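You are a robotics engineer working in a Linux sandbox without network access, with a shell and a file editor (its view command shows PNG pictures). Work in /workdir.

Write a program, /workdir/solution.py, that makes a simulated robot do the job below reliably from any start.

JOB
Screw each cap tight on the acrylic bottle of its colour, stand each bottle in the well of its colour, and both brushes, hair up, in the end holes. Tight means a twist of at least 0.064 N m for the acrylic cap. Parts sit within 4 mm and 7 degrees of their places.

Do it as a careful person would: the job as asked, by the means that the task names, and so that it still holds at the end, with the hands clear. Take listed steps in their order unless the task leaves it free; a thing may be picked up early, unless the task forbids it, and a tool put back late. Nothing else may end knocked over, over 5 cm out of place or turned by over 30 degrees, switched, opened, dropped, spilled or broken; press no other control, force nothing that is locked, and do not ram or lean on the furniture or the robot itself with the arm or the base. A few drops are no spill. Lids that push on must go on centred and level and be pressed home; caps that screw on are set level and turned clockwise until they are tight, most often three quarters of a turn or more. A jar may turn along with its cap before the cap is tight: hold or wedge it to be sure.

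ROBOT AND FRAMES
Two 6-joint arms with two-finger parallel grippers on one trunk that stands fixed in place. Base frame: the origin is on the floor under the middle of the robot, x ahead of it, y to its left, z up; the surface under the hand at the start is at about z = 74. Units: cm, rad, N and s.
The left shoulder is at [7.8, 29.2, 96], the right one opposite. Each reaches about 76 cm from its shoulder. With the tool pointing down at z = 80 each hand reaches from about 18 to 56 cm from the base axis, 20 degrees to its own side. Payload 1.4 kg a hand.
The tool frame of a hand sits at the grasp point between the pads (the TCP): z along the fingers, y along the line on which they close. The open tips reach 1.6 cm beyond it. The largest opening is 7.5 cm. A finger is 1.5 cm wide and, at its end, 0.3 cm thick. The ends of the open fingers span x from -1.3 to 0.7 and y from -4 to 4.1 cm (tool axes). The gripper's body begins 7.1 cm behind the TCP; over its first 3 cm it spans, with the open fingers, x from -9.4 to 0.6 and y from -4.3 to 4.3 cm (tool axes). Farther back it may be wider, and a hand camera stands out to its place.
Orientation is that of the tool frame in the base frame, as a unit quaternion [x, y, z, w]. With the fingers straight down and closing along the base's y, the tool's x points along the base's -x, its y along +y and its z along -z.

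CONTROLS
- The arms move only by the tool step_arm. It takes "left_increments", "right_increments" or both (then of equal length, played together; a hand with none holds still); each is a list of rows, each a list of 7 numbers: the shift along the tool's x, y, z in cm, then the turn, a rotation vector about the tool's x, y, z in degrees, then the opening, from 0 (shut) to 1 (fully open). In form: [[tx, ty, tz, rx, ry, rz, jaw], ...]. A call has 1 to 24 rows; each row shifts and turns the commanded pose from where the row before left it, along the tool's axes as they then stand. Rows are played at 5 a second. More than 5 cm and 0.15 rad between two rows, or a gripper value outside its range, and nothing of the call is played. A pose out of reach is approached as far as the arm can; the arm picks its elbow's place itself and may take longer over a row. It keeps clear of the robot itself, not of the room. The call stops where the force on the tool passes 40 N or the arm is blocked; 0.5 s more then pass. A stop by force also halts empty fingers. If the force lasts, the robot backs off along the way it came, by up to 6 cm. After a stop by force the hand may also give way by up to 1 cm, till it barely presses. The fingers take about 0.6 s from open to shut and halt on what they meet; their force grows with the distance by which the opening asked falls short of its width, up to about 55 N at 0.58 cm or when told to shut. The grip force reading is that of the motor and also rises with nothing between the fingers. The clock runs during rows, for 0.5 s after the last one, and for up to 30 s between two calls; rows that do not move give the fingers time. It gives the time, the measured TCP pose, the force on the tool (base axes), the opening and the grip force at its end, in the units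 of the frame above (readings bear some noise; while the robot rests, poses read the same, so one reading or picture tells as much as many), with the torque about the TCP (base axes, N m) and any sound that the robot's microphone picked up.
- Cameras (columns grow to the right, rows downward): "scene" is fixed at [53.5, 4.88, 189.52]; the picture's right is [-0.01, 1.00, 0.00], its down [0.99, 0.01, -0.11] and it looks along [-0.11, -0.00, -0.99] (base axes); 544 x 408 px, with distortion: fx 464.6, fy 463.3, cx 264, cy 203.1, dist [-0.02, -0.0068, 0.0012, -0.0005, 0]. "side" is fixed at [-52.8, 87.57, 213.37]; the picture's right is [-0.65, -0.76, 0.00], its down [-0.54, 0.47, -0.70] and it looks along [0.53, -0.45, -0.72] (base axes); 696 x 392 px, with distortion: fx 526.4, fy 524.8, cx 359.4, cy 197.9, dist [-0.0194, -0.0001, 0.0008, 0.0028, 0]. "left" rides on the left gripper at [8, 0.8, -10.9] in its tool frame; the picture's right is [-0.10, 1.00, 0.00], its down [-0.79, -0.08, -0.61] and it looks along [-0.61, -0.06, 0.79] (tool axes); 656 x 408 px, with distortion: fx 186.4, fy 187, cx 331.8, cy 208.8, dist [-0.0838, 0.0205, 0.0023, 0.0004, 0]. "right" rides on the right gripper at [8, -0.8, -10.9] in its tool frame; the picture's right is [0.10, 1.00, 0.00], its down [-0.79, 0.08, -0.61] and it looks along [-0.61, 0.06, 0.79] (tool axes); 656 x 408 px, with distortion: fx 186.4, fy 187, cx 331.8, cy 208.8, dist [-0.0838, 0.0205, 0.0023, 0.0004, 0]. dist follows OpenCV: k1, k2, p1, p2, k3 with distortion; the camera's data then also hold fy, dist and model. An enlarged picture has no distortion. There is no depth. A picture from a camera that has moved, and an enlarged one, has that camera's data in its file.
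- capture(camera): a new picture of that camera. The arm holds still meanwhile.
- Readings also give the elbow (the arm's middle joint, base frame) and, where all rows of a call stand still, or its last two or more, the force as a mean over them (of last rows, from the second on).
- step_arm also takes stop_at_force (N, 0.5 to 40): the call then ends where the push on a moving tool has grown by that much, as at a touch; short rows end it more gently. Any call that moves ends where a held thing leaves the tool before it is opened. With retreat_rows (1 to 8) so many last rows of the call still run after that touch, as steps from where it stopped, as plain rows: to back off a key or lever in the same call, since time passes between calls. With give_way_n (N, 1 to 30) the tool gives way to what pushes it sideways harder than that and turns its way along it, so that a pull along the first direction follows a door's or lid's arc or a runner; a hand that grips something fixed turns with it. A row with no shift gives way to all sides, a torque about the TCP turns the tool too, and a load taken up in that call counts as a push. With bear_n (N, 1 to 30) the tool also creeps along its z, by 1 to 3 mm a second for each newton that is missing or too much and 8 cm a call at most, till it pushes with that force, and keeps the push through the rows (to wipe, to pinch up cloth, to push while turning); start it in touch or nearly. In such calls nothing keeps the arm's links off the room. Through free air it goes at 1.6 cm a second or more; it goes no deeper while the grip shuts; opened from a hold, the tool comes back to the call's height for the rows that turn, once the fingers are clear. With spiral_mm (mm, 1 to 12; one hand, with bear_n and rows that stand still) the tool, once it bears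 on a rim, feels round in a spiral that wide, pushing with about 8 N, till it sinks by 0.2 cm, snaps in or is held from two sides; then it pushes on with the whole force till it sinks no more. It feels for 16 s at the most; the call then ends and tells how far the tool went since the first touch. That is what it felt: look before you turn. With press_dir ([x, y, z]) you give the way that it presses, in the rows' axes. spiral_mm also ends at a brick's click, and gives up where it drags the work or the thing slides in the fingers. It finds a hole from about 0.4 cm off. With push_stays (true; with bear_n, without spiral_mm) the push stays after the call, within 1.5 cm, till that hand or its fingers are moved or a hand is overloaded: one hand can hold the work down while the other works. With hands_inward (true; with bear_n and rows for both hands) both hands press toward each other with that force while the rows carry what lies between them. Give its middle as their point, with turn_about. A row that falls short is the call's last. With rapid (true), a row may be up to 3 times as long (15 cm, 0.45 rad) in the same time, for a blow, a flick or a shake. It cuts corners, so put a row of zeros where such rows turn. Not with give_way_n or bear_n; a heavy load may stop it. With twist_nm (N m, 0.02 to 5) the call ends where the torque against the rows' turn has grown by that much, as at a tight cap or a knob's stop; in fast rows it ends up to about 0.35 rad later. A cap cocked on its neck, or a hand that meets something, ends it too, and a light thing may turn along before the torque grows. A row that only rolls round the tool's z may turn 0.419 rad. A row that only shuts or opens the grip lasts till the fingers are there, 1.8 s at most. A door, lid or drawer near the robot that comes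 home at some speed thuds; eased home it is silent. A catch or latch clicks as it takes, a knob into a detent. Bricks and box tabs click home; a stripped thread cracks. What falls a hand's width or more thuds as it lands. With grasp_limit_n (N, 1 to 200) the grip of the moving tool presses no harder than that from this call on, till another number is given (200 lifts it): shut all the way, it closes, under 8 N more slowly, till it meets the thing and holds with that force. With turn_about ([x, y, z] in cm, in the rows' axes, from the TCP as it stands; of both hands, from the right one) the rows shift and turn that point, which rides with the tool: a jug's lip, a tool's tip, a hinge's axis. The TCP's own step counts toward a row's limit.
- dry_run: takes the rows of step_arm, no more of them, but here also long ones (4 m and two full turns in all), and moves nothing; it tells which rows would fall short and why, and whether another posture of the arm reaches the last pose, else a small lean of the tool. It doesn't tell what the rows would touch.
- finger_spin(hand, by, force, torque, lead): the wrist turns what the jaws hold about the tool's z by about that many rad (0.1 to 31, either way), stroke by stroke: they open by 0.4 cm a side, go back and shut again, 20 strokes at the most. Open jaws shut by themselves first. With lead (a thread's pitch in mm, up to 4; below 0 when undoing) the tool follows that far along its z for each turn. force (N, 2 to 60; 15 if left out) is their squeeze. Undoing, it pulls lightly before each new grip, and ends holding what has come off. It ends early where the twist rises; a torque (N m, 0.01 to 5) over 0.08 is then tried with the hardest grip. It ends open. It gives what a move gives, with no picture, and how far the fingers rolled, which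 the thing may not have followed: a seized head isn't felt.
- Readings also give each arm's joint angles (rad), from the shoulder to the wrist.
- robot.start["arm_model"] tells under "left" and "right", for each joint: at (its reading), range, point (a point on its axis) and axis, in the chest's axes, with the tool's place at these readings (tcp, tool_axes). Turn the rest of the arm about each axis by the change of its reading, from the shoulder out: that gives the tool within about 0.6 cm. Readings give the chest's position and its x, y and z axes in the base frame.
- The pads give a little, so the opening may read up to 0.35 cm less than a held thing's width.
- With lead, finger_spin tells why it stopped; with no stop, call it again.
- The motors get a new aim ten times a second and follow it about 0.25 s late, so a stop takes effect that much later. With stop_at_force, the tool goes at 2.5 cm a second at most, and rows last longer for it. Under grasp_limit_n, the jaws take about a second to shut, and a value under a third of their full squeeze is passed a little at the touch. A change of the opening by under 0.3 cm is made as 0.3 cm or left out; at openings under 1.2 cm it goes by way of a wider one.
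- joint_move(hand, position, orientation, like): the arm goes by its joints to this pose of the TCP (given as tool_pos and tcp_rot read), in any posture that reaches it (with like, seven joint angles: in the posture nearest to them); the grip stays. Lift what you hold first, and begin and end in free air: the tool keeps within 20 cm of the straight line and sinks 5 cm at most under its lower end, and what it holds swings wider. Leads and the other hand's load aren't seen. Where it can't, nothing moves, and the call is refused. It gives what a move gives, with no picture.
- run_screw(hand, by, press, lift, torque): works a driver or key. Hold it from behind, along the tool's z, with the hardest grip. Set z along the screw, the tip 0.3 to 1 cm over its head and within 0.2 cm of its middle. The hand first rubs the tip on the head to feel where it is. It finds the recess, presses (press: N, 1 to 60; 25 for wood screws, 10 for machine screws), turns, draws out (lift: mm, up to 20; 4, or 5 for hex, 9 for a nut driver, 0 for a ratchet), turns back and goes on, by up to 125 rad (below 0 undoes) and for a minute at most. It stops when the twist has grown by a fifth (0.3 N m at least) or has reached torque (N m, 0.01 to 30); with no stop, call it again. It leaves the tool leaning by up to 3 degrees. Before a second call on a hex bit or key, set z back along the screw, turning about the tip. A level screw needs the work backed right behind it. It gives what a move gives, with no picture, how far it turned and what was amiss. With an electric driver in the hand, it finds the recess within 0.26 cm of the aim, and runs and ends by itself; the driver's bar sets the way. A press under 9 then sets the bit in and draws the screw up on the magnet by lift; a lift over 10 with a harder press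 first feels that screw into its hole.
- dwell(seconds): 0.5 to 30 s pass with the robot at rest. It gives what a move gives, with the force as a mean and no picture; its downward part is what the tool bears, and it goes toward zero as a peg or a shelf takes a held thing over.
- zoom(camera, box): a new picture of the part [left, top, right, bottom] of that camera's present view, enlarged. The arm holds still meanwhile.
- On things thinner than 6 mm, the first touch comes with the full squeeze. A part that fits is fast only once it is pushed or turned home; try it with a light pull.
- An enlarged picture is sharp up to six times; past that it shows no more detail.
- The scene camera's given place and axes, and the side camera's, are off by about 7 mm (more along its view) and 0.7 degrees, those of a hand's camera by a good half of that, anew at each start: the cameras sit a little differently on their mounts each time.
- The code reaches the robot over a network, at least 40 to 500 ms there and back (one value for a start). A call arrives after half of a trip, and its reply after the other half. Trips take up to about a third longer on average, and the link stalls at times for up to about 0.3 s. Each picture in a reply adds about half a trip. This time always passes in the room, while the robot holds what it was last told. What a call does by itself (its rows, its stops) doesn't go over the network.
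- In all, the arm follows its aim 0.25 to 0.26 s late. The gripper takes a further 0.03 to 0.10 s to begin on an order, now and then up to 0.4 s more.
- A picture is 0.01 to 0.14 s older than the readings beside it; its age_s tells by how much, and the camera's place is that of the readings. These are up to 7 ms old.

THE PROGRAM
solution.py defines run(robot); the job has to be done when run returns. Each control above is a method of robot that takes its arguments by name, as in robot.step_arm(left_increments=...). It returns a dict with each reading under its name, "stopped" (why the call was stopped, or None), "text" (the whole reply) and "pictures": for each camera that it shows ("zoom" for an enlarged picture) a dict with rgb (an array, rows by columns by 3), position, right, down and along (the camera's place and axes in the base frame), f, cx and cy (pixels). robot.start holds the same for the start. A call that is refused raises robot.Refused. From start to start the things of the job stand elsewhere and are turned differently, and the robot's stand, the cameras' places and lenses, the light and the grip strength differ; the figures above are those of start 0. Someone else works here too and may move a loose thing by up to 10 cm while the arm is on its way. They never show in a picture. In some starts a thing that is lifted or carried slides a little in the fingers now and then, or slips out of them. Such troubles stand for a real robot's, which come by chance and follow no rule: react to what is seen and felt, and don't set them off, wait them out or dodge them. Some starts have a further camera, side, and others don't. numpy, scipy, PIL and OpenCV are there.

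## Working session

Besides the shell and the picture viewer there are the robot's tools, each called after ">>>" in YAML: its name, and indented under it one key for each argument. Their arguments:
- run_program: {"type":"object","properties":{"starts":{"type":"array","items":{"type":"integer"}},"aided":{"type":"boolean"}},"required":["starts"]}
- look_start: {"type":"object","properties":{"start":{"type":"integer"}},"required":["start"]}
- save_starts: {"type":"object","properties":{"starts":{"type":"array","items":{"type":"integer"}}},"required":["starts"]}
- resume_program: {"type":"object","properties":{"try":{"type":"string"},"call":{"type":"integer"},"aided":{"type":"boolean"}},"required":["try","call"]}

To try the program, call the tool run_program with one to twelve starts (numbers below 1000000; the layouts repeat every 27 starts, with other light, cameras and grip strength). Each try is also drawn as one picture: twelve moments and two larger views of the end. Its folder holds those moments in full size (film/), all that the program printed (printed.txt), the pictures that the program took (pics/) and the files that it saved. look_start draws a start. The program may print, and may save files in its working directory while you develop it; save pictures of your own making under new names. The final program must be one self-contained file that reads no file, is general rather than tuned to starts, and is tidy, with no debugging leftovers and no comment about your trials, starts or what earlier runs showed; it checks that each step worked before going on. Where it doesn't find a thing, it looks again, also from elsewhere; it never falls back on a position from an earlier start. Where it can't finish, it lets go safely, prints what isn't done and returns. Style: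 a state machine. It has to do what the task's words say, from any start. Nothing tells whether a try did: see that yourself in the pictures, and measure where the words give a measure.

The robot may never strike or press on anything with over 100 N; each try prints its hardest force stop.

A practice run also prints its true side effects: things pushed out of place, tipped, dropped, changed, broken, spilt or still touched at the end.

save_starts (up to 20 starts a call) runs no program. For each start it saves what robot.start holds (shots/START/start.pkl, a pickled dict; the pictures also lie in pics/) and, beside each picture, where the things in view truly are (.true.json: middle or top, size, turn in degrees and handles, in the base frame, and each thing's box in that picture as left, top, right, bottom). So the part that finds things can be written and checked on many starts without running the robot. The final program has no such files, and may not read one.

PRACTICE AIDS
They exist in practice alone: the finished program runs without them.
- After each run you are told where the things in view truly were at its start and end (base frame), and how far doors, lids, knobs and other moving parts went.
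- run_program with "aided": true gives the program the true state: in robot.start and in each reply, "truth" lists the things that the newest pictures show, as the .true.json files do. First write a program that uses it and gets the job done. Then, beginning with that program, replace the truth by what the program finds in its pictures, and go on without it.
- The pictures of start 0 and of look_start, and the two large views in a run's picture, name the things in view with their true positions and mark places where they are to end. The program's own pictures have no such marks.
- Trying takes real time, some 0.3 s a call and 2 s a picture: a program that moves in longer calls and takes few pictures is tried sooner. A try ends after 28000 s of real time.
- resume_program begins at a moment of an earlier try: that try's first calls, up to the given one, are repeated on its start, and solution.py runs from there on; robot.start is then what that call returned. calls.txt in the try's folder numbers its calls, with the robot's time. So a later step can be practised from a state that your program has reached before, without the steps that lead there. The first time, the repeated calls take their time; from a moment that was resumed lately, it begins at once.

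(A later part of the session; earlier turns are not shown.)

```bash
cd /workdir; cat parts/80_finding*
```

```text
# ----------------------------------------------------------------- finding


def locate_camera(scene, view, spread, rng):
    """Correct a view's camera pose by the stand and the board; gives the number of edge points that agree."""
    points, tangents = scene.landmarks(view.place)
    near = ((points - view.place) @ view.axes[:, 2] > 3) & np.all(np.abs(view.project(points) / view.size - 0.5) < 0.7, 1)
    points, tangents, spread = points[near], tangents[near], np.repeat(spread, 3)

    def outline(correction, view):
        turn = from_vector(correction[..., :3])
        return (points - view.place - correction[..., None, 3:]) @ turn + view.place, tangents @ turn, near[near]

    if len(points) < 20:
        return 0
    guess = search_outline([view], outline, np.zeros(6), spread, rng, 1500)
    fit = max((fit_outline([view], outline, guess + np.append(np.zeros(3), slip), 1.5 * spread, prior=np.zeros(6))
               for slip in (scene.stand.slips() if spread[3] > 0.6 else np.zeros((1, 3)))), key=Fit.share)
    if fit.share() < 0.78 or fit.count() < 20:
        return 0
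    view.axes, view.place = from_vector(fit.values[:3]) @ view.axes, view.place + fit.values[3:]
    view.covariance = fit.covariance
    return fit.count()


def fit_stand(stand, view, solids, spread, rng):
    """The stand where a view with a known camera shows it, or None."""
    points, tangents = stand.edges(view.place)
    clear = in_sight(points, view.place, solids + stand.solids())

    def outline(pose, _):
        turn = inverse(about(2, pose[..., 3]))
        return (points - stand.origin) @ turn + stand.origin + pose[..., None, :3], tangents @ turn, clear

    spread = np.array([spread, spread, 0.1 if spread < 0.6 else 0.001, 0.05 * spread])
    guess = search_outline([view], outline, np.zeros(4), spread, rng, 1000)
    fit = max((fit_outline([view], outline, guess + np.append(slip, 0), spread)
               for slip in (stand.slips() if spread[0] > 0.6 else np.zeros((1, 3)))), key=Fit.share)
    x, y, z = stand.origin + fit.values[:3]
    return Stand(x, y, stand.yaw + fit.values[3], z) if fit.share() > 0.55 and fit.count() > 24 else None


@dataclass
class Sighting:
    """A thing fitted to pictures."""
    thing: Thing
    fit: Fit
    tint: np.ndarray                    # of its coloured parts
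    painted: float                      # the share of these parts that has this tint
    strain: float                       # how far it is from where it was expected, in squared spreads

    def fits(self):
        return self.fit.share() > 0.66 and self.fit.count() > 20

    def is_sure(self):
        """A cap that doesn't show its coloured top has to fit all the better."""
        return self.fits() and (self.fit.share() > 0.8 if self.thing.is_overturned() else self.painted > 0.7)

    def is_proof(self):
        """Whether it is enough to place a thing that was missing."""
        return self.is_sure() and self.fit.share() > 0.7 and self.fit.count() > 60

    def is_absent(self):
        return self.fit.shown.sum() > 24 and self.fit.share() < 0.5 and self.painted < 0.45

    def merit(self):
        return self.fit.share() + 0.4 * self.painted + 0.03 * np.log(self.fit.count() + 1) - 0.008 * min(self.strain, 20)


def likeness(tints, tint=None):
    """From 0 to 1, how plainly tints show a colour, or the colour of a given tint."""
    return np.clip((norm(tints) - 0.2) / 0.2, 0, 1) * (tint is None or unit(tints) @ unit(tint) > 0.9)


def label_shifts(thing, view):
    """For a bottle's outline, shifts from its foot to the plainer edge of the label, where that is white."""
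    points = thing.shape.outline(thing.middle, thing.axis, view.place)[0]
    height = (points - thing.at(0)) @ thing.axis
    out, (low, high) = unit(points - thing.at(height)), LABEL_HEIGHTS
    pixels = view.project(thing.at([[high - 0.4], [high + 0.4]]) + thing.shape.radius * out)
    (label, shoulder), (bright, dark) = sample(view.tint, pixels), sample(view.softened, pixels)
    white = (norm(label - WHITE) < 0.22) & (norm(label - shoulder) > 0.15) & ((bright - dark).max(1) > 1.0)
    chosen = white & view.shows(pixels[0]) & (height < 0.35) & (dot(out, unit(view.place - points)) > 0.15)
    return (thing.at(low) + thing.shape.radius * out - points) * chosen[:, None] * (thing.shape.name == "bottle")


def fit_thing(thing, views, solids, spread, rng=None, side=None, slack=0.001):
    """Fit a thing to views. The spread is that of its shift to one side, to the other and along it, and of its tilts."""
    side = across(thing.axis)[0] if side is None else side
    frame, spread = np.array([side, np.cross(thing.axis, side), thing.axis]), np.array(spread)

    def pose(values):
        return thing.middle + values[..., :3] @ frame, unit(thing.axis + values[..., 3:] @ frame[:2])

    def outline(values, view):
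        points, tangents, usable = thing.shape.outline(*pose(values), view.place)
        return points + shifts[view], tangents, usable & clear[view]

    shifts = {view: label_shifts(thing, view) for view in views}
    clear = {view: in_sight(thing.shape.outline(thing.middle, thing.axis, view.place)[0], view.place, solids + [thing])
             for view in views}
    guess = np.zeros(5) if rng is None else search_outline(views, outline, np.zeros(5), spread, rng, 750)
    fit = fit_outline(views, outline, guess, spread, (6, 4, 3, 2.5), np.zeros(5),
                      [slack * view.scale_at(thing.middle) for view in views])
    middle, axis = pose(fit.values)
    tints = [np.zeros((1, 2))]
    for view in views:
        points, facing = thing.shape.paint_points(middle, axis, view.place)
        pixels = view.project(points)
        tints.append(sample(view.tint, pixels)[facing & view.shows(pixels) & in_sight(points, view.place, solids)])
    tints = np.vstack(tints)
    tint = np.median(tints, axis=0)
    return Sighting(replace(thing, middle=middle, axis=axis), fit, tint, likeness(tints, tint).mean(),
                    np.sum((fit.values / spread) ** 2))


def resting_spread(thing, shift):
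    """The spread for fitting a thing that rests on something and may be off by about a shift."""
    if abs(thing.axis[2]) > 0.995:
        return shift, shift, 0.08, 0.008, 0.008
    if abs(thing.axis[2]) < 0.1:
        return shift, 0.15, shift, 0.03 + 1.5 * shift / thing.shape.length, 0.03
    return shift, shift, 0.25, 0.15, 0.15


def showing(views, point, most=7):
    """The views that show a point largest."""
    views = [view for view in views if view.shows(view.project(point), 6) and (point - view.place) @ view.axes[:, 2] > 3]
    views = sorted(views, key=lambda view: -view.scale_at(point))[:most]
    return [view for view in views if view.scale_at(point) > 0.45 * views[0].scale_at(point)]


def fit_resting(thing, views, solids, shift, rng):
    """Fit a thing that rests on something, leaving out the worst views where several others agree."""
    first = fit_thing(thing, views, solids, resting_spread(thing, shift), rng, slack=0.15)
    good = [view for view, shown, matched in zip(views, first.fit.shown, first.fit.matched) if matched > 0.6 * shown + 4]
    if max(2, 0.4 * len(views)) <= len(good) < len(views):
        return fit_thing(first.thing, good, solids, resting_spread(thing, 0.2), slack=0.15)
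    return first


def resting_poses(scene, shape, point, overturned):
    """Middles and axes of the ways in which a thing of that shape may rest with a part of it near a point."""
    def raised(spots, height):
        return spots * [1, 1, 0] + np.outer(scene.support(spots) + height, UP)

    around = np.arange(-3, 4) * (0.4 if shape is CAP else 0.25)
    upright = raised(point + np.stack(grid(around, around, 0), 1), shape.length / 2)
    poses = [(middle, UP) for middle in upright] if shape is CAP or point[2] > BOARD_Z + 4 else []
    if point[2] < BOARD_Z + 4 and (overturned or shape is not CAP):
        azimuths = about(2, degrees(0, 358, 2 if shape is BRUSH else 10))[..., 0]
        for height in {CAP: [0.5, 1.6], BRUSH: [1, 3, 5, 7, 9, 11, 13, 18.6]}.get(shape, [0.4, 1.0, 6.5, 7.2, 8.0]):
            for rest in (0, REST_HEIGHT) if shape is BRUSH else (0,):
                poses += zip(raised(point + (shape.length / 2 - height) * azimuths, shape.radius + rest), azimuths)
    if shape is CAP:
        outward = unit([-scene.inside_board(point + step) for step in np.eye(3)] + scene.inside_board(point))
        poses += [(middle, -UP) for middle in upright if overturned]
        poses += [(middle * [1, 1, 0] + (BOARD_Z + 0.95) * UP, unit(UP + slope * outward))
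                  for middle in upright[np.abs(scene.inside_board(upright)) < 1.6] for slope in (0.25, 0.45)]
    return np.array(poses)


def likeliest(shape, poses, views, tint):
    """The one of some poses that suits the edges and a tint in the views best: its merit, and the thing."""
    merits = outline_merit(views, lambda trials, view: shape.outline(trials[:, 0], trials[:, 1], view.place), poses)
    for view in views:
        points, facing = shape.paint_points(poses[:, 0], poses[:, 1], view.place)
        pixels = view.project(points)
        painted = np.where(facing & view.shows(pixels), likeness(sample(view.tint, pixels), tint), 0.4)
        merits += 0.4 / len(views) * painted.mean(1)
    return merits.max(), Thing(shape, None, *poses[merits.argmax()])


def best_sighting(scene, shapes, point, views, rng, overturned):
    """The thing that explains best what the views show at a point, or None."""
    views = showing(views, point)
    guesses = [likeliest(shape, poses, views, None) for shape in shapes if views
               for poses in np.array_split(resting_poses(scene, shape, point, overturned), 3)]
    guesses.sort(key=lambda guess: -guess[0])
    sightings = [fit_resting(thing, views, scene.solids(), 0.35, rng)
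                 for merit, thing in guesses[:4] if merit > max(0.28, guesses[0][0] - 0.12)]
    best = max(sightings, key=Sighting.merit, default=None)
    if best and best.thing.shape is not CAP and best.thing.tilt() > 1:
        line, reach = best.thing, best.thing.shape.length
        for way in (1, -1):
            poses = np.array([(middle, way * line.axis) for middle in line.at(np.arange(0, reach, 0.2))])
            slid = likeliest(line.shape, poses, views, best.tint)[1]
            sightings.append(fit_resting(slid, showing(views, slid.middle) or views, scene.solids(), 0.15, None))
    return max(filter(Sighting.is_proof, sightings), key=Sighting.merit, default=None)


def vivid_spots(scene, views, height):
    """Points at a height above the board where the views agree on a colour that nothing known explains."""
    xs, ys = np.arange(-22, 27.1, 0.3), np.arange(-58, 58.1, 0.3)
    points = scene.on_board(xs, ys, BOARD_Z + height)
    votes, count = np.zeros(len(points)), 0.6
    known = [solid.centre + cube(0, 1) * (solid.half + 0.2) @ solid.axes.T
             for solid in scene.solids() if solid.half.max() < 30 and solid not in scene.rests]
    for view in views:
        mask = np.zeros(view.rgb.shape[:2], np.float32)
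        for corners in known:
            if ((corners - view.place) @ view.axes[:, 2]).min() > 1:
                cv2.fillConvexPoly(mask, cv2.convexHull(view.project(corners).astype(np.int32)), 1)
        pixels = view.project(points)
        shown = view.shows(pixels) & (sample(mask, pixels) < 0.5)
        votes, count = votes + shown * likeness(sample(view.tint, pixels)), count + shown
    chart = cv2.GaussianBlur((votes / count).reshape(len(xs), len(ys)), (0, 0), 1.5 if height < 4 else 3.0)
    peaks = np.flatnonzero((chart == cv2.dilate(chart, np.ones((11, 11)))) & (chart > 0.36))
    spots, merits = points[peaks], chart.ravel()[peaks]
    return spots[np.argsort(-merits - (scene.inside_board(spots) > -2))][:40]


def paint_of(scene, tint):
    """The well whose mark has a tint, or None."""
    cosines = scene.hues @ unit(tint)
    return int(cosines.argmax()) if cosines.max() > 0.85 and norm(tint) > 0.25 else None


def identify(scene, sighting):
    """The missing thing that a sighting shows, or None."""
    seen, paint = sighting.thing, paint_of(scene, sighting.tint)
    kind = {BRUSH: scene.brushes, CAP: scene.caps}.get(seen.shape, scene.bottles)
    missing = [thing for thing in scene.missing() if thing in kind]
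    if seen.shape is BRUSH:
        return missing[0] if missing and norm(sighting.tint) > 0.3 else None
    if seen.is_overturned() and len(missing) == 1:
        return missing[0]
    return next((thing for thing in missing if thing.paint == paint), None)


def refit(scene, thing, views, rng=None, screens=()):
    """The best sighting of a known thing at its place, in any shape that it may have; None if no view shows it."""
    views = showing(views, thing.middle)
    return max((fit_resting(scene.settled(thing).shaped(shape), views, scene.solids([thing]) + list(screens), 0.25, rng)
                for shape in thing.looks() if views), key=Sighting.merit, default=None)


def review(scene, views, rng):
    """Check the known things against the views; those that are gone become missing."""
    for thing in scene.things():
        sighting = thing.middle is not None and refit(scene, thing, views, rng)
        if sighting and sighting.is_sure():
            thing.update(sighting.thing)
        elif sighting and sighting.is_absent():
            thing.middle = None


def search(scene, views, rng, overturned):
    """Look for the missing things in the views; gives the vivid spots that stay unexplained."""
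    for thing in scene.missing():
        for foot in scene.homes(thing):
            if scene.room_at(foot + 7.5 * UP) > 0:
                sighting = refit(scene, thing.put(foot), views, rng)
                if thing.middle is None and sighting and sighting.is_proof() and identify(scene, sighting) is thing:
                    thing.update(sighting.thing)
    spots = []
    for height in (7.2, 1.8):
        for point in vivid_spots(scene, views, height):
            shapes = [shape for shape in [BOTTLE] + SCREWING + ([CAP, BRUSH] if height < 4 else [])
                      if any(shape in thing.looks() for thing in scene.missing())]
            if scene.room_at(point) > 0.5:
                sighting = best_sighting(scene, shapes, point, views, rng, overturned)
                thing = sighting and scene.room_at(sighting.thing.middle) > 0.3 and identify(scene, sighting)
                if thing:
                    thing.update(sighting.thing)
                spots.append(point)
    return [point for point in spots if scene.room_at(point) > 1.5]
```

```bash
cd /workdir; cat parts/85_eyes* parts/90_hands*
```

```text
# ----------------------------------------------------------------- looking

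STAND_COUNT = 130                       # edge points that make a view of the whole stand trustworthy


class Surveyor:
    """Moves the hands through free air, and uses the cameras to keep the scene up to date."""

    def __init__(self, robot):
        self.arms = [Arm(robot, name) for name in ("left", "right")]
        self.scene, self.overhead = Scene(self.arms), Camera(robot, "scene")
        self.rng = np.random.default_rng(0)
        self.located = {arm: [] for arm in self.arms}       # views that each arm's errors are learnt from

    def park(self, arm):
        if not arm.parked:
            arm.follow(route(self.scene, arm, parking(arm)))
            arm.parked = True

    def park_both(self):
        for arm in sorted(self.arms, key=lambda arm: -arm.side * arm.pose()[0][1]):
            self.park(arm)

    def move(self, arm, q, stride=3.0):
        """Take a hand to joint angles, with the other hand out of the way."""
        self.park(next(other for other in self.arms if other is not arm))
        if arm.parked:
            arm.anchor()                # a stop of the other arm resets this one's commanded pose, too
        arm.follow(route(self.scene, arm, q), stride)

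    def look_at(self, points, distances, earlier):
        """A picture of the points by the nearer hand, from another side than earlier ones; None if out of reach."""
        target = points.mean(0)
        arm = min(self.arms, key=lambda arm: norm(target - arm_root(arm.side)))
        q, eyes = viewpoints(self.scene, arm, target, distances, 0.55, self.rng)
        if not len(q):
            return None
        rays = unit(eyes - target)
        others = [unit(view.place - target) for view in earlier if view.shows(view.project(target))]
        novelty = np.min([np.full(len(q), 0.7)] + [angle_between(rays, other) for other in others], axis=0)
        self.move(arm, q[np.argmax(0.6 * rays[:, 2] - 0.12 * norm(q - arm.q) + novelty)])
        view = arm.camera.look(points)
        if locate_camera(self.scene, view, (0.012, 0.35), self.rng):
            self.located[arm].append(view)
        return view

    def look_down(self, points):
        """A picture by the overhead camera, with the arms masked."""
        view = self.overhead.look(points)
        view.hidden = np.zeros(view.rgb.shape[:2], np.float32)
        for arm in self.arms:
            joints = np.vstack([*forward(arm.side, arm.q)[2], arm.camera.pose_at(arm.q)[0]])
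            for centre in np.vstack([np.linspace(a, b, 9) for a, b in zip(joints, joints[1:])]):
                cv2.circle(view.hidden, view.project(centre).astype(int).tolist(), int(7 * view.scale_at(centre)), 1, -1)
        return view

    def stands_in_view(self, look):
        """Poses at which pictures show the stand, each with its picture."""
        for candidate in stand_candidates(look(np.stack(grid([20, 70], [-45, 45], BOARD_Z), 1))):
            view = look(candidate.corners(3))
            stand = fit_stand(candidate, view, [], 0.8, self.rng)
            if stand:
                yield stand, view

    def find_stand(self):
        """Look for the stand on its board from above and, failing that, with each hand."""
        scene = self.scene
        for arm in [None] + self.arms:
            if arm:
                self.move(arm, backward(arm.side, np.array([30, 12 * arm.side, 112]), tool_axes(-0.3 * arm.side, 0.8)))
            for scene.stand, view in self.stands_in_view(arm.camera.look if arm else self.look_down):
                scene.lay_board()
                if locate_camera(scene, view, (0.012, 0.7), self.rng) > STAND_COUNT:
                    if not arm:
                        self.overhead.adopt(view)
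                    return
            scene.stand = scene.board = None
        raise Trouble("the stand is not to be found")

    def follow_stand(self):
        """Find the stand anew if it has been moved on its board."""
        view = self.look_down(self.scene.stand.corners(3))
        if not fit_stand(self.scene.stand, view, self.scene.clutter(), 0.3, self.rng):
            self.scene.stand = next(self.stands_in_view(self.look_down), [self.scene.stand])[0]

    def calibrate(self, arm):
        """Learn an arm's errors from pictures of the stand in many postures."""
        stand, postures = self.scene.stand, []
        views = self.located[arm] = []
        arm.errors = arm.USUAL_ERRORS
        for _ in range(16):
            target = stand.at([0, self.rng.uniform(-4, 4), DECK_HEIGHT])
            q, eyes = viewpoints(self.scene, arm, target, (21, 30), 0.6, self.rng)
            q = q[stand.local(eyes)[:, 0] < 4]
            if not len(q):
                continue
            apart = norm((q[:, None] - postures) * [2, 1, 1, 1, 1.5, 0.7]).min(1) if postures else -norm(q - q.mean(0))
            postures.append(q[apart.argmax()])
            self.move(arm, postures[-1])
            view = arm.camera.look(stand.corners(4 if len(views) < 2 else 2))
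            if locate_camera(self.scene, view, (0.015, 0.4) if views else (0.05, 1.5), self.rng) > STAND_COUNT:
                views.append(view)
                if arm.calibrate(views) < 2.5 and len(views) >= 8:
                    return
        raise Trouble(f"the {arm.name} hand's camera doesn't make out the stand")

    def sweep(self):
        """Pictures of the board and the table round it, from above and by both hands."""
        scene, views = self.scene, []
        self.park_both()
        self.follow_stand()
        tiles = [self.look_down(scene.on_board([x - 14, x + 14], [y - 16, y + 16], BOARD_Z))
                 for x, y in zip(*grid([-10, 10], [-42, -14, 14, 42]))]
        for view in tiles:
            locate_camera(scene, view, (0.002, 0.15), self.rng)
        for y, x in zip(*grid([-42, -21, 0, 21, 42], [-9, 9])):
            view = self.look_at(scene.on_board([x - 13, x + 13], [y - 13, y + 13], BOARD_Z + 2), (26, 33), views)
            views += [view] if view else []
        return tiles + views

    def survey(self, views=()):
        """Check all known things and look for the others; where a spot stays unclear, from nearer by."""
        scene, views = self.scene, list(views) + self.sweep()
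        for arm in self.arms:
            self.located[arm] = self.located[arm][:8] + self.located[arm][8:][-16:]
            arm.calibrate(self.located[arm])
        review(scene, views, self.rng)
        for spot in search(scene, views, self.rng, False)[:6]:
            if scene.missing() and scene.room_at(spot) > 1.5:
                near = []
                for _ in range(3):
                    near += filter(None, [self.look_at(cube(spot, 7), (20, 26), near)])
                search(scene, near, self.rng, True)
        if scene.missing():
            search(scene, views, self.rng, True)
# ------------------------------------------------------------------ skills

GRIP_FORCE, HARDEST_GRIP = 22, 200      # N
SEATING_PUSH = 6
TURNING_PUSH, HARDEST_PUSH = 27, 33     # N; the push wedges a bottle on the board, so that it doesn't turn along
TWIST = 0.068                           # N m at which a stroke ends
PITCH = 0.3                             # cm that a cap sinks in one turn
THREAD = 2 * np.pi * (CAP_SET - CAP_TIGHT) / PITCH
TCP = np.zeros(3)


class Worker(Surveyor):
    """Takes things, sets them down and turns caps, checking each step by camera and by feel."""

    def come_over(self, arm, q, place):
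        """Take a hand high above joint angles, and check that the things round a place are still there."""
        way = rise(arm, q, CEILING)
        if way is None:
            raise Trouble(f"the {arm.name} arm can't come down there")
        self.move(arm, way[-1])
        view = arm.camera.look(np.vstack([cube(place, 11), cube(arm.pose()[0], 3)]))
        for thing in self.scene.things():
            if thing.middle is not None and norm(thing.middle - place) < 24:
                sighting = refit(self.scene, thing, [view], self.rng, arm.load_solids())
                if sighting and sighting.is_absent():
                    thing.middle = None
                    raise Trouble(f"{thing} is no longer where it was")
        return view

    def inspect(self, arm, thing, view=None, shapes=None):
        """Measure a resting thing from close by."""
        view = view or arm.camera.look(thing.corners(1))
        solids, guess = self.scene.solids([thing]) + arm.load_solids(), self.scene.settled(thing)
        for shift in (0.25, 0.8):
            sighting = max((fit_thing(guess.shaped(shape), [view], solids, resting_spread(guess, shift), self.rng)
                            for shape in shapes or thing.looks()), key=Sighting.merit)
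            if sighting.fits():
                return thing.update(sighting.thing)
        thing.middle = None
        raise Trouble(f"{thing} is not to be seen where it should be")

    def inspect_load(self, arm, view):
        """Measure how a thing lies in the fingers; gives how far its ends have slid, or None if it isn't made out."""
        before, pose = arm.load, arm.pose()
        sightings = [fit_thing(before.carried(*pose), [view], [], spread, self.rng, pose[1][:, 1])
                     for spread in ((0.06, 0.1, 0.1, 0.008, 0.015), (0.1, 0.5, 0.6, 0.02, 0.2))]
        best = sightings[int(sightings[1].fit.count() > 1.15 * sightings[0].fit.count())]
        if not best.fits():
            return None
        arm.load = best.thing.seen_from(*pose)
        return norm(arm.load.at([0, before.shape.length]) - before.at([0, before.shape.length])).max()

    def approach(self, arm, tcp, axes, thing, width):
        """Bring the open jaws to just short of a grasp."""
        q = arm.joints(tcp - BACK_OFF * axes[:, 2], axes)
        self.come_over(arm, q, thing.middle)
        arm.grip(width + JAW_ROOM, GRIP_FORCE)
        self.move(arm, q, 2.0)

    def close_on(self, arm, tcp, axes, thing, width, force):
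        if arm.settle(arm.glide(tcp, axes, 0.8), 0.09, TCP) > 0.45:
            arm.glide(tcp - BACK_OFF * axes[:, 2], axes)
            raise Trouble(f"the fingers don't get round {thing}")
        arm.grip(0, force)
        if abs(arm.gap + 0.1 - width) > 0.4:
            raise Trouble(f"the fingers have missed {thing}")

    def pick(self, transfer):
        arm, thing = transfer.arm, transfer.thing
        tcp, axes = arm.pose(transfer.pick)
        self.approach(arm, tcp, axes, thing, transfer.width)
        for _ in range(3):
            self.inspect(arm, thing)
            planned, (tcp, axes) = tcp, pose_to_hold(thing.as_gripped(), transfer.held, axes)
            if clearance(arm, arm.joints(tcp, axes), arm.gap, self.scene.obstacles(arm, [thing])) < -0.15:
                raise Trouble(f"there is no room for the fingers at {thing}")
            if norm(tcp - planned) < 0.35:
                break
            arm.glide(tcp - BACK_OFF * axes[:, 2], axes)
        self.close_on(arm, tcp, axes, thing, transfer.width, GRIP_FORCE)
        held = thing.seen_from(*arm.pose())
        arm.load = replace(held, middle=held.middle * [1, 0, 1], axis=unit(held.axis * [1, 0, 1]))
        thing.middle = None

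    def hover(self, goal):
        """The height above a goal at which a load leaves a clear view of it."""
        return max(self.scene.depth_of(goal) + 1.6, 4.2)

    def bring(self, arm, goals):
        """Carry the load to a little above the handiest of some goals; gives that goal."""
        for _ in range(4):
            goal, q = handiest(self.scene, arm, goals)
            tcp, axes = arm.pose(q)
            above = arm.joints(tcp + self.hover(goal) * UP, axes)
            if (self.inspect_load(arm, self.come_over(arm, above, goal.middle)) or 0) < 0.5:
                self.move(arm, above, 2.0)
                return goal
        raise Trouble(f"{arm.load} keeps sliding in the fingers")

    def line_up(self, arm, goal, onto=None):
        """Measure the load and its goal in one picture, and bring one just over the other; gives the tool's goal."""
        scene, depth = self.scene, self.scene.depth_of(goal)
        for _ in range(4):
            target = onto.corners(0.5) if onto else cube(goal.at(depth), 5 * scene.is_home(goal))
            view, seen = arm.camera.look(np.vstack([arm.carried().corners(0.8), target])), goal
            if self.inspect_load(arm, view) is None and depth:
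                raise Trouble(f"{arm.load} is not to be seen in the fingers")
            if onto:
                self.inspect(arm, onto, view, [BOTTLE])
                seen = goal.put(onto.at(CAP_SET))
            elif scene.is_home(goal):
                stand = fit_stand(scene.stand, view, scene.clutter() + arm.load_solids(), 0.25, self.rng)
                if stand is None:
                    raise Trouble("the stand is not to be seen where it should be")
                seen = goal.put(stand.at(scene.stand.local(goal.at(0))))
            tcp, axes = pose_to_hold(seen, arm.load, arm.pose()[1])
            if norm((arm.carried().at(0) - seen.at(0))[:2]) < 0.4:
                arm.settle(arm.glide(tcp + (depth + 0.35) * UP, axes, 0.6), 0.07 if depth else 0.2, arm.load.at(0))
                return tcp, axes
            arm.settle(arm.glide(tcp + self.hover(goal) * UP, axes), 0.15, arm.load.at(0))
        raise Trouble(f"{arm.load} can't be lined up with its place")

    def lower(self, arm, goal):
        """Take the load down to its goal; if it meets a rim, lift it and line it up anew."""
        depth = self.scene.depth_of(goal)
        for _ in range(4):
            tcp, axes = self.line_up(arm, goal)
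            for height in [depth - 0.9] * int(depth > 1) + [-0.12]:
                arm.glide(tcp + height * UP, axes, 0.4)
                if arm.pose()[0][2] - tcp[2] - height > 0.5:
                    break
            else:
                return
            arm.glide(tcp + self.hover(goal) * UP, axes)
        raise Trouble(f"{arm.load} doesn't go into its place")

    def hangs_on(self, arm, bottle):
        """Whether a bottle has come up with the cap in the hand."""
        cap = arm.carried()
        poses = [bottle, bottle.put(cap.at(-CAP_SET), cap.axis)]
        view = arm.camera.look(np.vstack([thing.corners(0.5) for thing in (bottle, cap)]))
        standing, hanging = (fit_thing(pose, [view], self.scene.solids([bottle]) + cap.solids(),
                                       (0.1, 0.1, 0.08, 0.015, 0.015), self.rng) for pose in poses)
        return hanging.fits() and hanging.merit() > standing.merit()

    def seat(self, arm, goal, bottle):
        """Press the cap in the hand onto a bottle's neck, until a light pull shows that the thread has taken it."""
        bottle.capping, bottle.turned = True, 0.0
        for attempt in range(5):
            tcp, axes = self.line_up(arm, goal, bottle)
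            arm.glide(tcp + 0.15 * UP, axes, 0.4)
            arm.glide(tcp - 0.05 * attempt * UP, axes, 0.4, SEATING_PUSH)
            for lift in (1.2, self.hover(goal)):
                arm.glide(tcp + lift * UP, axes, 0.6)
                if self.hangs_on(arm, bottle):
                    arm.glide(tcp - 0.1 * UP, axes, 0.4)
                    return bottle.update(bottle.shaped(LOOSE))
        bottle.capping = False
        raise Trouble(f"{arm.load} doesn't take on its bottle")

    def let_go(self, arm):
        """Open the fingers a little and draw them back."""
        tcp, axes = arm.pose()
        arm.load = None
        arm.grip(arm.gap + RELEASE_ROOM)
        arm.glide(tcp - BACK_OFF * axes[:, 2], axes)

    def place(self, arm, thing, goals, onto=None):
        goal = self.bring(arm, goals)
        if onto:
            self.seat(arm, goal, onto)
        else:
            self.lower(arm, goal)
            thing.update(goal)
        self.let_go(arm)
        self.inspect(arm, onto or thing, shapes=onto and SCREWING)

    def put_down_here(self, arm):
        """Lower the load onto whatever lies under it, and let go."""
        tcp, axes = arm.pose()
        path = arm.joints(tcp - np.arange(0, 40, 0.2)[:, None] * UP, axes)
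        free = (joint_room(path) > 0) & (clearance(arm, path, arm.gap, self.scene.obstacles(arm), arm.load) > -0.6)
        if free[0]:
            arm.follow(path[:free.argmin()], 0.8)
        self.let_go(arm)

    def stroke(self, arm, tcp, arc, push):
        """Press the gripped cap down and turn it along an arc; gives the angle and whether the twist ended it."""
        sinking = np.outer(np.arange(len(arc)) * TURNING_STEP * PITCH / (2 * np.pi), UP)
        path = arm.joints(tcp - sinking, arc)
        arm.follow(path[:1], push=push)
        stopped = arm.send(arm.aims_along(path, 2.0, 0.125, push), twist_nm=TWIST)
        if stopped and "torque" not in stopped:
            raise Trouble(f"the {arm.name} arm was stopped: {stopped}")
        angle = norm(to_vector(arm.pose()[1] @ arc[0].T))
        if not stopped:
            arm.follow(path[-1:])
        arm.grip(CAP_GRIP[2] + JAW_ROOM)
        if stopped:
            arm.anchor()
        arm.follow(arm.joints(tcp, arc[min(int(angle / TURNING_STEP), len(arc) - 1)::-1]))
        return angle, bool(stopped)

    def tighten(self, bottle, arm, arc):
        """Turn a cap stroke by stroke to the end of its thread, until the twist has ended the strokes repeatedly."""
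        height, depth, width, _ = CAP_GRIP
        self.approach(arm, bottle.at(bottle.shape.rim + height + depth), arc[0], bottle, width)
        stops = 0
        while stops < (2 if bottle.turned > THREAD - 0.7 else 3) and bottle.turned < THREAD + 2.6:
            self.inspect(arm, bottle, shapes=SCREWING)
            tcp, left = bottle.at(bottle.shape.rim + height + depth), THREAD - bottle.turned
            self.close_on(arm, tcp, arc[0], bottle, width, HARDEST_GRIP)
            steps = 3 if stops else max(int(left / TURNING_STEP) + 2, 3)
            angle, stopped = self.stroke(arm, tcp, arc[:steps + 1], TURNING_PUSH if left > 0 else HARDEST_PUSH)
            bottle.turned += angle
            stops = stops + stopped if stopped or left < 0.7 else 0
        arm.glide(arm.pose()[0] + BACK_OFF * UP, arc[0])
        self.inspect(arm, bottle, shapes=SCREWING)
        if bottle.shape not in SCREWING[-2:]:
            bottle.turned = THREAD * (CAP_SET - bottle.shape.rim) / (CAP_SET - CAP_TIGHT)
            raise Trouble(f"the cap on {bottle} has not come down")
        bottle.update(bottle.shaped(CAPPED))
        bottle.capping = False
```

```bash
cd /workdir; cat parts/95_job*; cat dev/trace.py dev/harness.py dev/go.sh dev/build.sh; ls dev runs | head -150
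```

```text
# ----------------------------------------------------------- state machine

MOST_STEPS, MOST_SEARCHES, MOST_SETBACKS = 300, 3, 12


class State(Enum):
    START, SURVEY, CHOOSE, PICK, PLACE, TIGHTEN, RECOVER, VERIFY, FINISH, DONE = range(10)


class Job:
    """Each state is a method of the same name that gives the next state."""

    def __init__(self, robot):
        self.worker = Worker(robot)
        self.scene, self.state = self.worker.scene, State.START
        self.early_views = []               # pictures from before the first survey
        self.subject = None                 # the thing that is being worked on
        self.transfer, self.origin, self.turning = None, None, None
        self.searches = 0                   # surveys since anything was last moved
        self.setbacks = 0                   # troubles since a step last went well

    def run(self):
        steps = 0
        while self.state is not State.DONE:
            steps += 1
            if steps > MOST_STEPS or self.setbacks > MOST_SETBACKS:
                self.state = State.FINISH
            try:
                self.state = getattr(self, self.state.name.lower())()
            except Exception as trouble:        # whatever went wrong, the hands have to be freed
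                print(f"{self.state.name}: {trouble}")
                self.setbacks += 1
                if self.subject:
                    self.subject.failures += 1
                self.state, self.subject = State.DONE if self.state is State.FINISH else State.RECOVER, None
        for line in self.undone() or ["All caps are tight, and all bottles and brushes stand in their places."]:
            print(line)

    def start(self):
        worker = self.worker
        for arm in worker.arms:
            arm.anchor()
        worker.park_both()
        self.scene.stand = self.scene.board = None
        worker.find_stand()
        for arm in worker.arms[::-1]:
            worker.calibrate(arm)
        self.early_views = [view for views in worker.located.values() for view in views]
        self.scene.hues = self.scene.stand.hues(self.early_views)
        return State.SURVEY

    def survey(self):
        self.searches += 1
        views, self.early_views = self.early_views, []
        self.worker.survey(views)
        self.scene.lay_rests()
        return State.SURVEY if self.scene.missing() and self.searches < MOST_SEARCHES else State.CHOOSE

    def choose(self):
        """Caps come first, then the wells, then the brushes; what can't be done now is passed over."""
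        scene, usable, self.subject = self.scene, self.scene.usable(), None
        bottles = [bottle for bottle in scene.bottles if bottle in usable]
        loose = [bottle for bottle in bottles if bottle.capping and bottle.shape is not BOTTLE]
        for bottle in loose:
            self.turning = next(iter(turners(scene, bottle, [bottle])), None)
            if self.turning:
                self.subject = bottle
                return State.TIGHTEN
        pairs = [(bottle, scene.caps[bottle.paint]) for bottle in bottles
                 if bottle in loose or scene.caps[bottle.paint] in usable]
        homeless = [thing for thing in usable if not thing.capping and not scene.is_home(thing)]
        for plan, cases in ((toward_capping, pairs),
                            (toward_home, [[thing] for thing in homeless if thing.shape is CAPPED]),
                            (toward_home, [[thing] for thing in homeless if thing.shape is BRUSH])):
            transfers = chain((plan(scene, *case) for case in cases), (make_room(scene, plan, case) for case in cases))
            self.transfer = next(filter(None, transfers), None)
            if self.transfer:
                self.subject, self.origin = self.transfer.thing, replace(self.transfer.thing)
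                return State.PICK
        return State.VERIFY

    def pick(self):
        self.searches = 0
        self.worker.pick(self.transfer)
        return State.PLACE

    def place(self):
        transfer = self.transfer
        self.worker.place(transfer.arm, transfer.thing, [(transfer.goal, 0.0)], transfer.onto)
        self.setbacks = 0
        return State.CHOOSE

    def tighten(self):
        self.searches = 0
        self.worker.tighten(self.subject, *self.turning)
        self.setbacks = 0
        return State.CHOOSE

    def recover(self):
        self.free_hands(self.setbacks < 4)
        return State.START if self.scene.hues is None else State.SURVEY

    def free_hands(self, with_care):
        """Set down what a hand still holds, and take the open fingers away from whatever they are at."""
        worker, origin = self.worker, self.origin
        for arm in [arm for arm in worker.arms if not arm.parked]:
            arm.anchor()
            if arm.load is not None and arm.gap > 0.5 and with_care:
                places = [*chain(*stopovers(self.scene, origin, origin.middle)), (origin.as_gripped(), 1.0)]
                worker.place(arm, self.transfer.thing, places)
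            elif arm.load is not None and arm.gap > 0.5:
                worker.put_down_here(arm)
            elif arm.opening == 0:
                worker.let_go(arm)

    def verify(self):
        views, stand = [], self.scene.stand
        for y in (-10, 10, 0):
            views += filter(None, [self.worker.look_at(cube(stand.at([0, y, 7]), 10), (27, 34), views)])
        review(self.scene, views, self.worker.rng)
        return State.SURVEY if self.undone() and self.searches < MOST_SEARCHES else State.FINISH

    def finish(self):
        self.free_hands(False)
        self.worker.park_both()
        return State.DONE

    def undone(self):
        scene = self.scene
        lines = [f"Not done: the cap on {bottle} is not tight." for bottle in scene.bottles
                 if bottle.shape is not CAPPED or bottle.capping]
        return lines + [f"Not done: {thing} is not in its place." for thing in scene.bottles + scene.brushes
                        if not scene.is_home(thing)]


def run(robot):
    Job(robot).run()
RESUME=None
MODES={}
#CONFIG
_T0=time.process_time(); REC=[]
def _truth_of(thing,scene):
    """nearest true thing of that kind, in my frame"""
    R=_R[0]; st=[t for t in R.truth if t['name']=='paint stand']
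    if st: _R[1]=Stand(*st[0]['centre'][:2],np.radians(st[0]['yaw']+90))
    if _R[1] is None or scene.stand is None: return None
    name={'cap':'acrylic cap','bottle':'acrylic bottle','brush':'shader brush'}[thing.shape.name]
    ref=thing.at(4.4) if name=='acrylic bottle' else thing.middle
    C=[(scene.stand.at(_R[1].local(np.array(t['centre']))),t) for t in R.truth if t['name']==name]
    if not C: return None
    c,t=min(C,key=lambda x:norm(x[0]-ref)); return ref-c,t
def _err(thing,scene):
    x=_truth_of(thing,scene)
    return '' if x is None else 'err %s tilt %.1f/%s'%(x[0],np.degrees(thing.tilt()),x[1]['tilt'])
def _near(name,p):
    C=[t for t in _R[0].truth if t['name']==name]
    if not C or _R[1] is None: return None
    p=_R[1].at(_J[0].scene.stand.local(p)); t=min(C,key=lambda t:norm(t['centre']-p)); return t['centre'],t['yaw'],t['tilt']
_R=[None,None]; _J=[None]
def wrap(cls,name,before=None,after=None):
    f=getattr(cls,name) if isinstance(cls,type) else globals()[name]
    def g(*a,**k):
        if before: before(*a,**k)
        r=f(*a,**k)
        if after: after(r,*a,**k)
        return r
    if isinstance(cls,type): setattr(cls,name,g)
    else: globals()[name]=g
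def slim(v):
    w=object.__new__(View); w.__dict__.update({k:x for k,x in v.__dict__.items() if k not in('rgb','hidden','edge_field','tint','softened')}); return w
def _look(view,cam,points):
    view.call=_R[0].n
    if isinstance(cam,HandCamera): view.hand=(cam.arm.pose(),cam.arm.gap)
wrap(Camera,'look',after=_look)
_deep=[0]
def _fit(r,thing,views,solids,spread,rng=None,side=None,slack=0.001):
    if _J[0].state.name not in('SURVEY','VERIFY'):
        REC.append(dict(thing=replace(thing),views=[slim(v) for v in views],solids=solids,spread=spread,side=side,slack=slack,out=r.thing,share=r.fit.share(),truth=_truth_of(r.thing,_J[0].scene)))
        if slack<.01: P('      fit #%d %s L%.2f sp %.2f share %.2f n %d paint %.2f d %s %s'%(views[0].call,thing.shape.name,thing.shape.length,spread[1],r.fit.share(),r.fit.count(),r.painted,r.thing.middle-thing.middle,_err(r.thing,_J[0].scene)))
        elif r.is_absent(): P('      ABSENT #%d %s share %.2f n %d paint %.2f'%(views[0].call,thing,r.fit.share(),r.fit.count(),r.painted))
wrap(None,'fit_thing',after=_fit)
wrap(None,'fit_stand',after=lambda r,stand,view,*a: P('      stand #%d'%view.call,r and (r.origin-stand.origin,round(np.degrees(r.yaw-stand.yaw),2))))
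wrap(Arm,'settle',after=lambda r,a,q,tol,pt: P('      settle %.2f/%.2f n%d'%(a.miss(q,pt),tol,_R[0].n)))
wrap(Arm,'calibrate',after=lambda r,a,v: len(v)>=8 and P('   cal',a.name,len(v),'%.2f'%r,np.degrees(a.errors[:6]),a.errors[6:9],np.degrees(a.errors[9:14]),a.errors[14:17]))
SENDS=[]
def _send(r,a,aims,**o):
    import sys
    names=[]; f=sys._getframe()
    while f:
        if f.f_code.co_name not in('g','_send','run','<module>','_run_code'): names.append(f.f_code.co_name)
        f=f.f_back
    SENDS.append(dict(n=_R[0].n,t=_R[0].t,side=a.side,aims=np.array(aims),q=a.q,force=a.force,moment=_R[0].last[a.name+'_moment'],gap=a.gap,where=names[:5],stopped=r,errors=a.errors))
wrap(Arm,'send',after=_send)
def _glide(r,a,tcp,axes,stride=1.0,push=0.0):
    if stride==0.4: P('      down push %d: off %s F %s'%(push,a.pose()[0]-tcp,a.force))
wrap(Arm,'glide',after=_glide)
wrap(Worker,'close_on',after=lambda r,w,a,tcp,axes,th,width,f: P('      closed gap %.2f off %s'%(a.gap,a.pose()[0]-tcp)))
wrap(Worker,'inspect_load',after=lambda r,w,a,v: P('    load',a.load.middle,a.load.axis,'slid',r and round(r,2)))
wrap(Worker,'stroke',after=lambda r,w,a,tcp,arc,push: P('    stroke %.0f of %d stopped %s'%(np.degrees(r[0]),10*len(arc)-10,r[1]),_near('acrylic cap',tcp),_near('acrylic bottle',tcp)))
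wrap(Worker,'hangs_on',after=lambda r,w,a,b: P('    hangs',r,_near('acrylic bottle',b.middle)))
def _placed(r,w,arm,thing,goals,onto=None):
    t=onto or thing
    P('    placed',t,t.at(0),'home' if w.scene.is_home(t) else '',_near({'cap':'acrylic cap','bottle':'acrylic bottle','brush':'shader brush'}[thing.shape.name],t.middle),onto and _near('acrylic bottle',t.middle))
wrap(Worker,'place',after=_placed)
def _survey(r,job):
    for t in job.scene.things(): P('     ',t,t.shape.length,'MISSING' if t.middle is None else (t.middle,_err(t,job.scene)))
wrap(Job,'survey',after=_survey)
def _desc(t):
    tcp,ax=t.arm.pose(t.pick)
    return '%s %s cost %.2f lean %.0f held %.0f from %s -> %s %s%s'%(t.thing,t.arm.name,t.cost,np.degrees(np.arccos(-ax[2,2])),np.degrees(np.arctan2(t.held.axis[0],-t.held.axis[2])),t.thing.middle,t.goal.at(0),'LYING' if t.goal.tilt()>1 else '','ONTO' if t.onto else '')
def _state(name):
    f=getattr(Job,name)
    def g(job):
        R=_R[0]
        if name in('choose','survey') and job.scene.hues is not None: dump('ck_%d.pkl'%R.n,R,job)
        P('%s call %d t %.0f cpu %.0f'%(name.upper(),R.n,R.t,time.process_time()-_T0),_desc(job.transfer) if name=='pick' else job.subject if name=='tighten' else '')
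        try: return f(job)
        except Exception as e:
            P('  !!! %r'%e, '' if isinstance(e,Trouble) else traceback.format_exc()); raise
    setattr(Job,name,g)
for _n in 'start survey choose pick place tighten recover verify finish'.split(): _state(_n)
import os
START=int(os.getcwd().split('start')[-1].split('_')[0])
def _limit(job):
    m=MODES.get(START,MODES.get(None))
    if m is None or job.scene.hues is None: return
    sc=job.scene
    for t in sc.bottles+sc.caps+sc.brushes:
        want=('b' in m) if t.shape is BRUSH else str(t.paint) in m
        if not want: t.failures=99
    if all(sc.is_home(t) or t.failures>=MOST_FAILURES for t in sc.bottles+sc.brushes):
        if '+' in m:
            MODES[START]=None
            for t in sc.bottles+sc.caps+sc.brushes: t.failures%=99
        else: job.searches=9
wrap(Job,'choose',before=_limit)
def run(robot):
    R=_R[0]=Counting(robot,RESUME[1] if RESUME else 0)
    _J[0]=load_state('/workdir/runs/%s/ck_%d.pkl'%RESUME,R) if RESUME else Job(R)
    if RESUME: _J[0].early_views=[]
    try: _J[0].run()
    finally:
        dump('rec.pkl',R,REC); dump('sends.pkl',R,SENDS); print('calls',R.n,'t',R.t,'cpu %.0f'%(time.process_time()-_T0))
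import pickle, time, traceback
np.set_printoptions(precision=2,suppress=True,linewidth=200)
_S1,_S2=SCREWING[1:3]
LOGF=open('log.txt','w')
def P(*a): print(*a,file=LOGF,flush=True)
class Counting:
    """robot wrapper that counts calls (for resume_program) """
    def __init__(s,robot,n=0): s.__dict__.update(r=robot,n=n,start=robot.start,Refused=robot.Refused,last=robot.start,t=robot.start['t'],truth=[])
    def __getattr__(s,k):
        f=getattr(s.r,k)
        def g(**kw):
            s.last=f(**kw); s.n+=1; s.t=s.last.get('t',s.t)
            if s.last.get('pictures') and s.last.get('truth') is not None: s.truth=s.last['truth']
            if s.last.get('stopped'): P('   [call %d %s stopped: %s]'%(s.n,k,s.last['stopped']))
            odd={k:v for k,v in s.last.items() if not k.startswith(('left_','right_','chest')) and 'joints allow' not in k and k not in ('stopped','text','t','pictures','truth')}
            if odd and k!='zoom': P('   [call %d %s]'%(s.n,str(odd)[:300]))
            return s.last
        return g
def dump(path,robot,obj):
    class Pk(pickle.Pickler):
        def persistent_id(s,o):
            if o is robot: return 'robot'
            if isinstance(o,type) and globals().get(o.__name__) is o: return 'cls:'+o.__name__
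            if isinstance(o,State): return 'state:'+o.name
            if isinstance(o,Shape): return next(('cls:'+k for k in ('CAP','BOTTLE','CAPPED','LOOSE','BRUSH','_S1','_S2') if globals()[k] is o),None)
        def reducer_override(s,o):
            if isinstance(o,View):
                return (object.__new__,(View,),{k:(None if k=='hidden' else v) for k,v in o.__dict__.items() if k not in ('edge_field','tint','softened','rgb')})
            return NotImplemented
    with open(path,'wb') as f: Pk(f).dump(obj)
def load_state(path,robot):
    class Up(pickle.Unpickler):
        def persistent_load(s,p): return robot if p=='robot' else State[p[6:]] if p[:6]=='state:' else globals()[p[4:]]
    return Up(open(path,'rb')).load()
#!/bin/bash
# go.sh "python config line(s)": build with harness; e.g. go.sh "RESUME=('019_start2',80); MODES={None:'0b'}"
cd /workdir; python3 - "$1" <<'Q'
import sys
open('dev/trace_cfg.py','w').write(open('dev/trace.py').read().replace('#CONFIG',sys.argv[1]))
Q
dev/build.sh dev/harness.py dev/trace_cfg.py
#!/bin/bash
# build.sh [extra files]: parts + extras -> solution.py ; parts -> dev/lib.py
cd /workdir
python3 - "$@" <<'P'
import sys,glob
src='\n\n\n'.join(open(f).read().strip('\n') for f in sorted(glob.glob('parts/*.py')))+'\n'
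open('dev/lib.py','w').write(src)
open('solution.py','w').write(src+''.join('\n\n'+open(f).read() for f in sys.argv[1:]))
P
python3 -m py_compile solution.py
dev:
base.py
build.sh
cal0.pkl
ck_s0cal.pkl
ck_s6above.pkl
ck_s6cal.pkl
close0.pkl
close20.pkl
ed.py
exp1.py
exp10.py
exp11.py
exp2.py
exp3.py
exp4.py
exp5.py
exp6.py
exp7.py
exp8.py
exp9.py
fit0.py
fit1.py
fit2.py
go.sh
grid.py
harness.py
ld.py
lg.sh
lib.py
mk_close.py
mk_close2.py
mk_poses.py
mont.py
plan_all.sh
poses.pkl
survey0.pkl
survey11.pkl
survey16.pkl
survey2.pkl
survey24.pkl
survey26.pkl
survey28.pkl
survey4.pkl
survey6.pkl
survey8.pkl
t_arm.py
t_b.py
t_b2.py
t_bar.py
t_bias.py
t_cal.py
t_chroma.py
t_dbg.py
t_drift.py
t_find.py
t_fitv.py
t_k.py
t_label.py
t_label2.py
t_label3.py
t_lock.py
t_model.py
t_model2.py
t_plan.py
t_prof.py
t_rec.py
t_refit.py
t_refit2.py
t_res.py
t_route.py
t_sends.py
t_stand.py
tile.py
trace.py
trace_cfg.py
truth.py

runs:
002_start1
004_start0
005_start0
005_start1
005_start7
006_start0
007_start0
008_start0
009_start0
010_start6
011_start6
012_start6
013_start6
014_start6
015_start0
016_start0
017_start0
018_start11
018_start16
018_start2
018_start21
018_start24
018_start26
018_start28
018_start4
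018_start6
018_start8
019_start2
020_start1
020_start13
020_start2
020_start26
020_start5
020_start9
021_start1
021_start13
021_start2
021_start21
021_start26
021_start5
022_start13
023_start13
```

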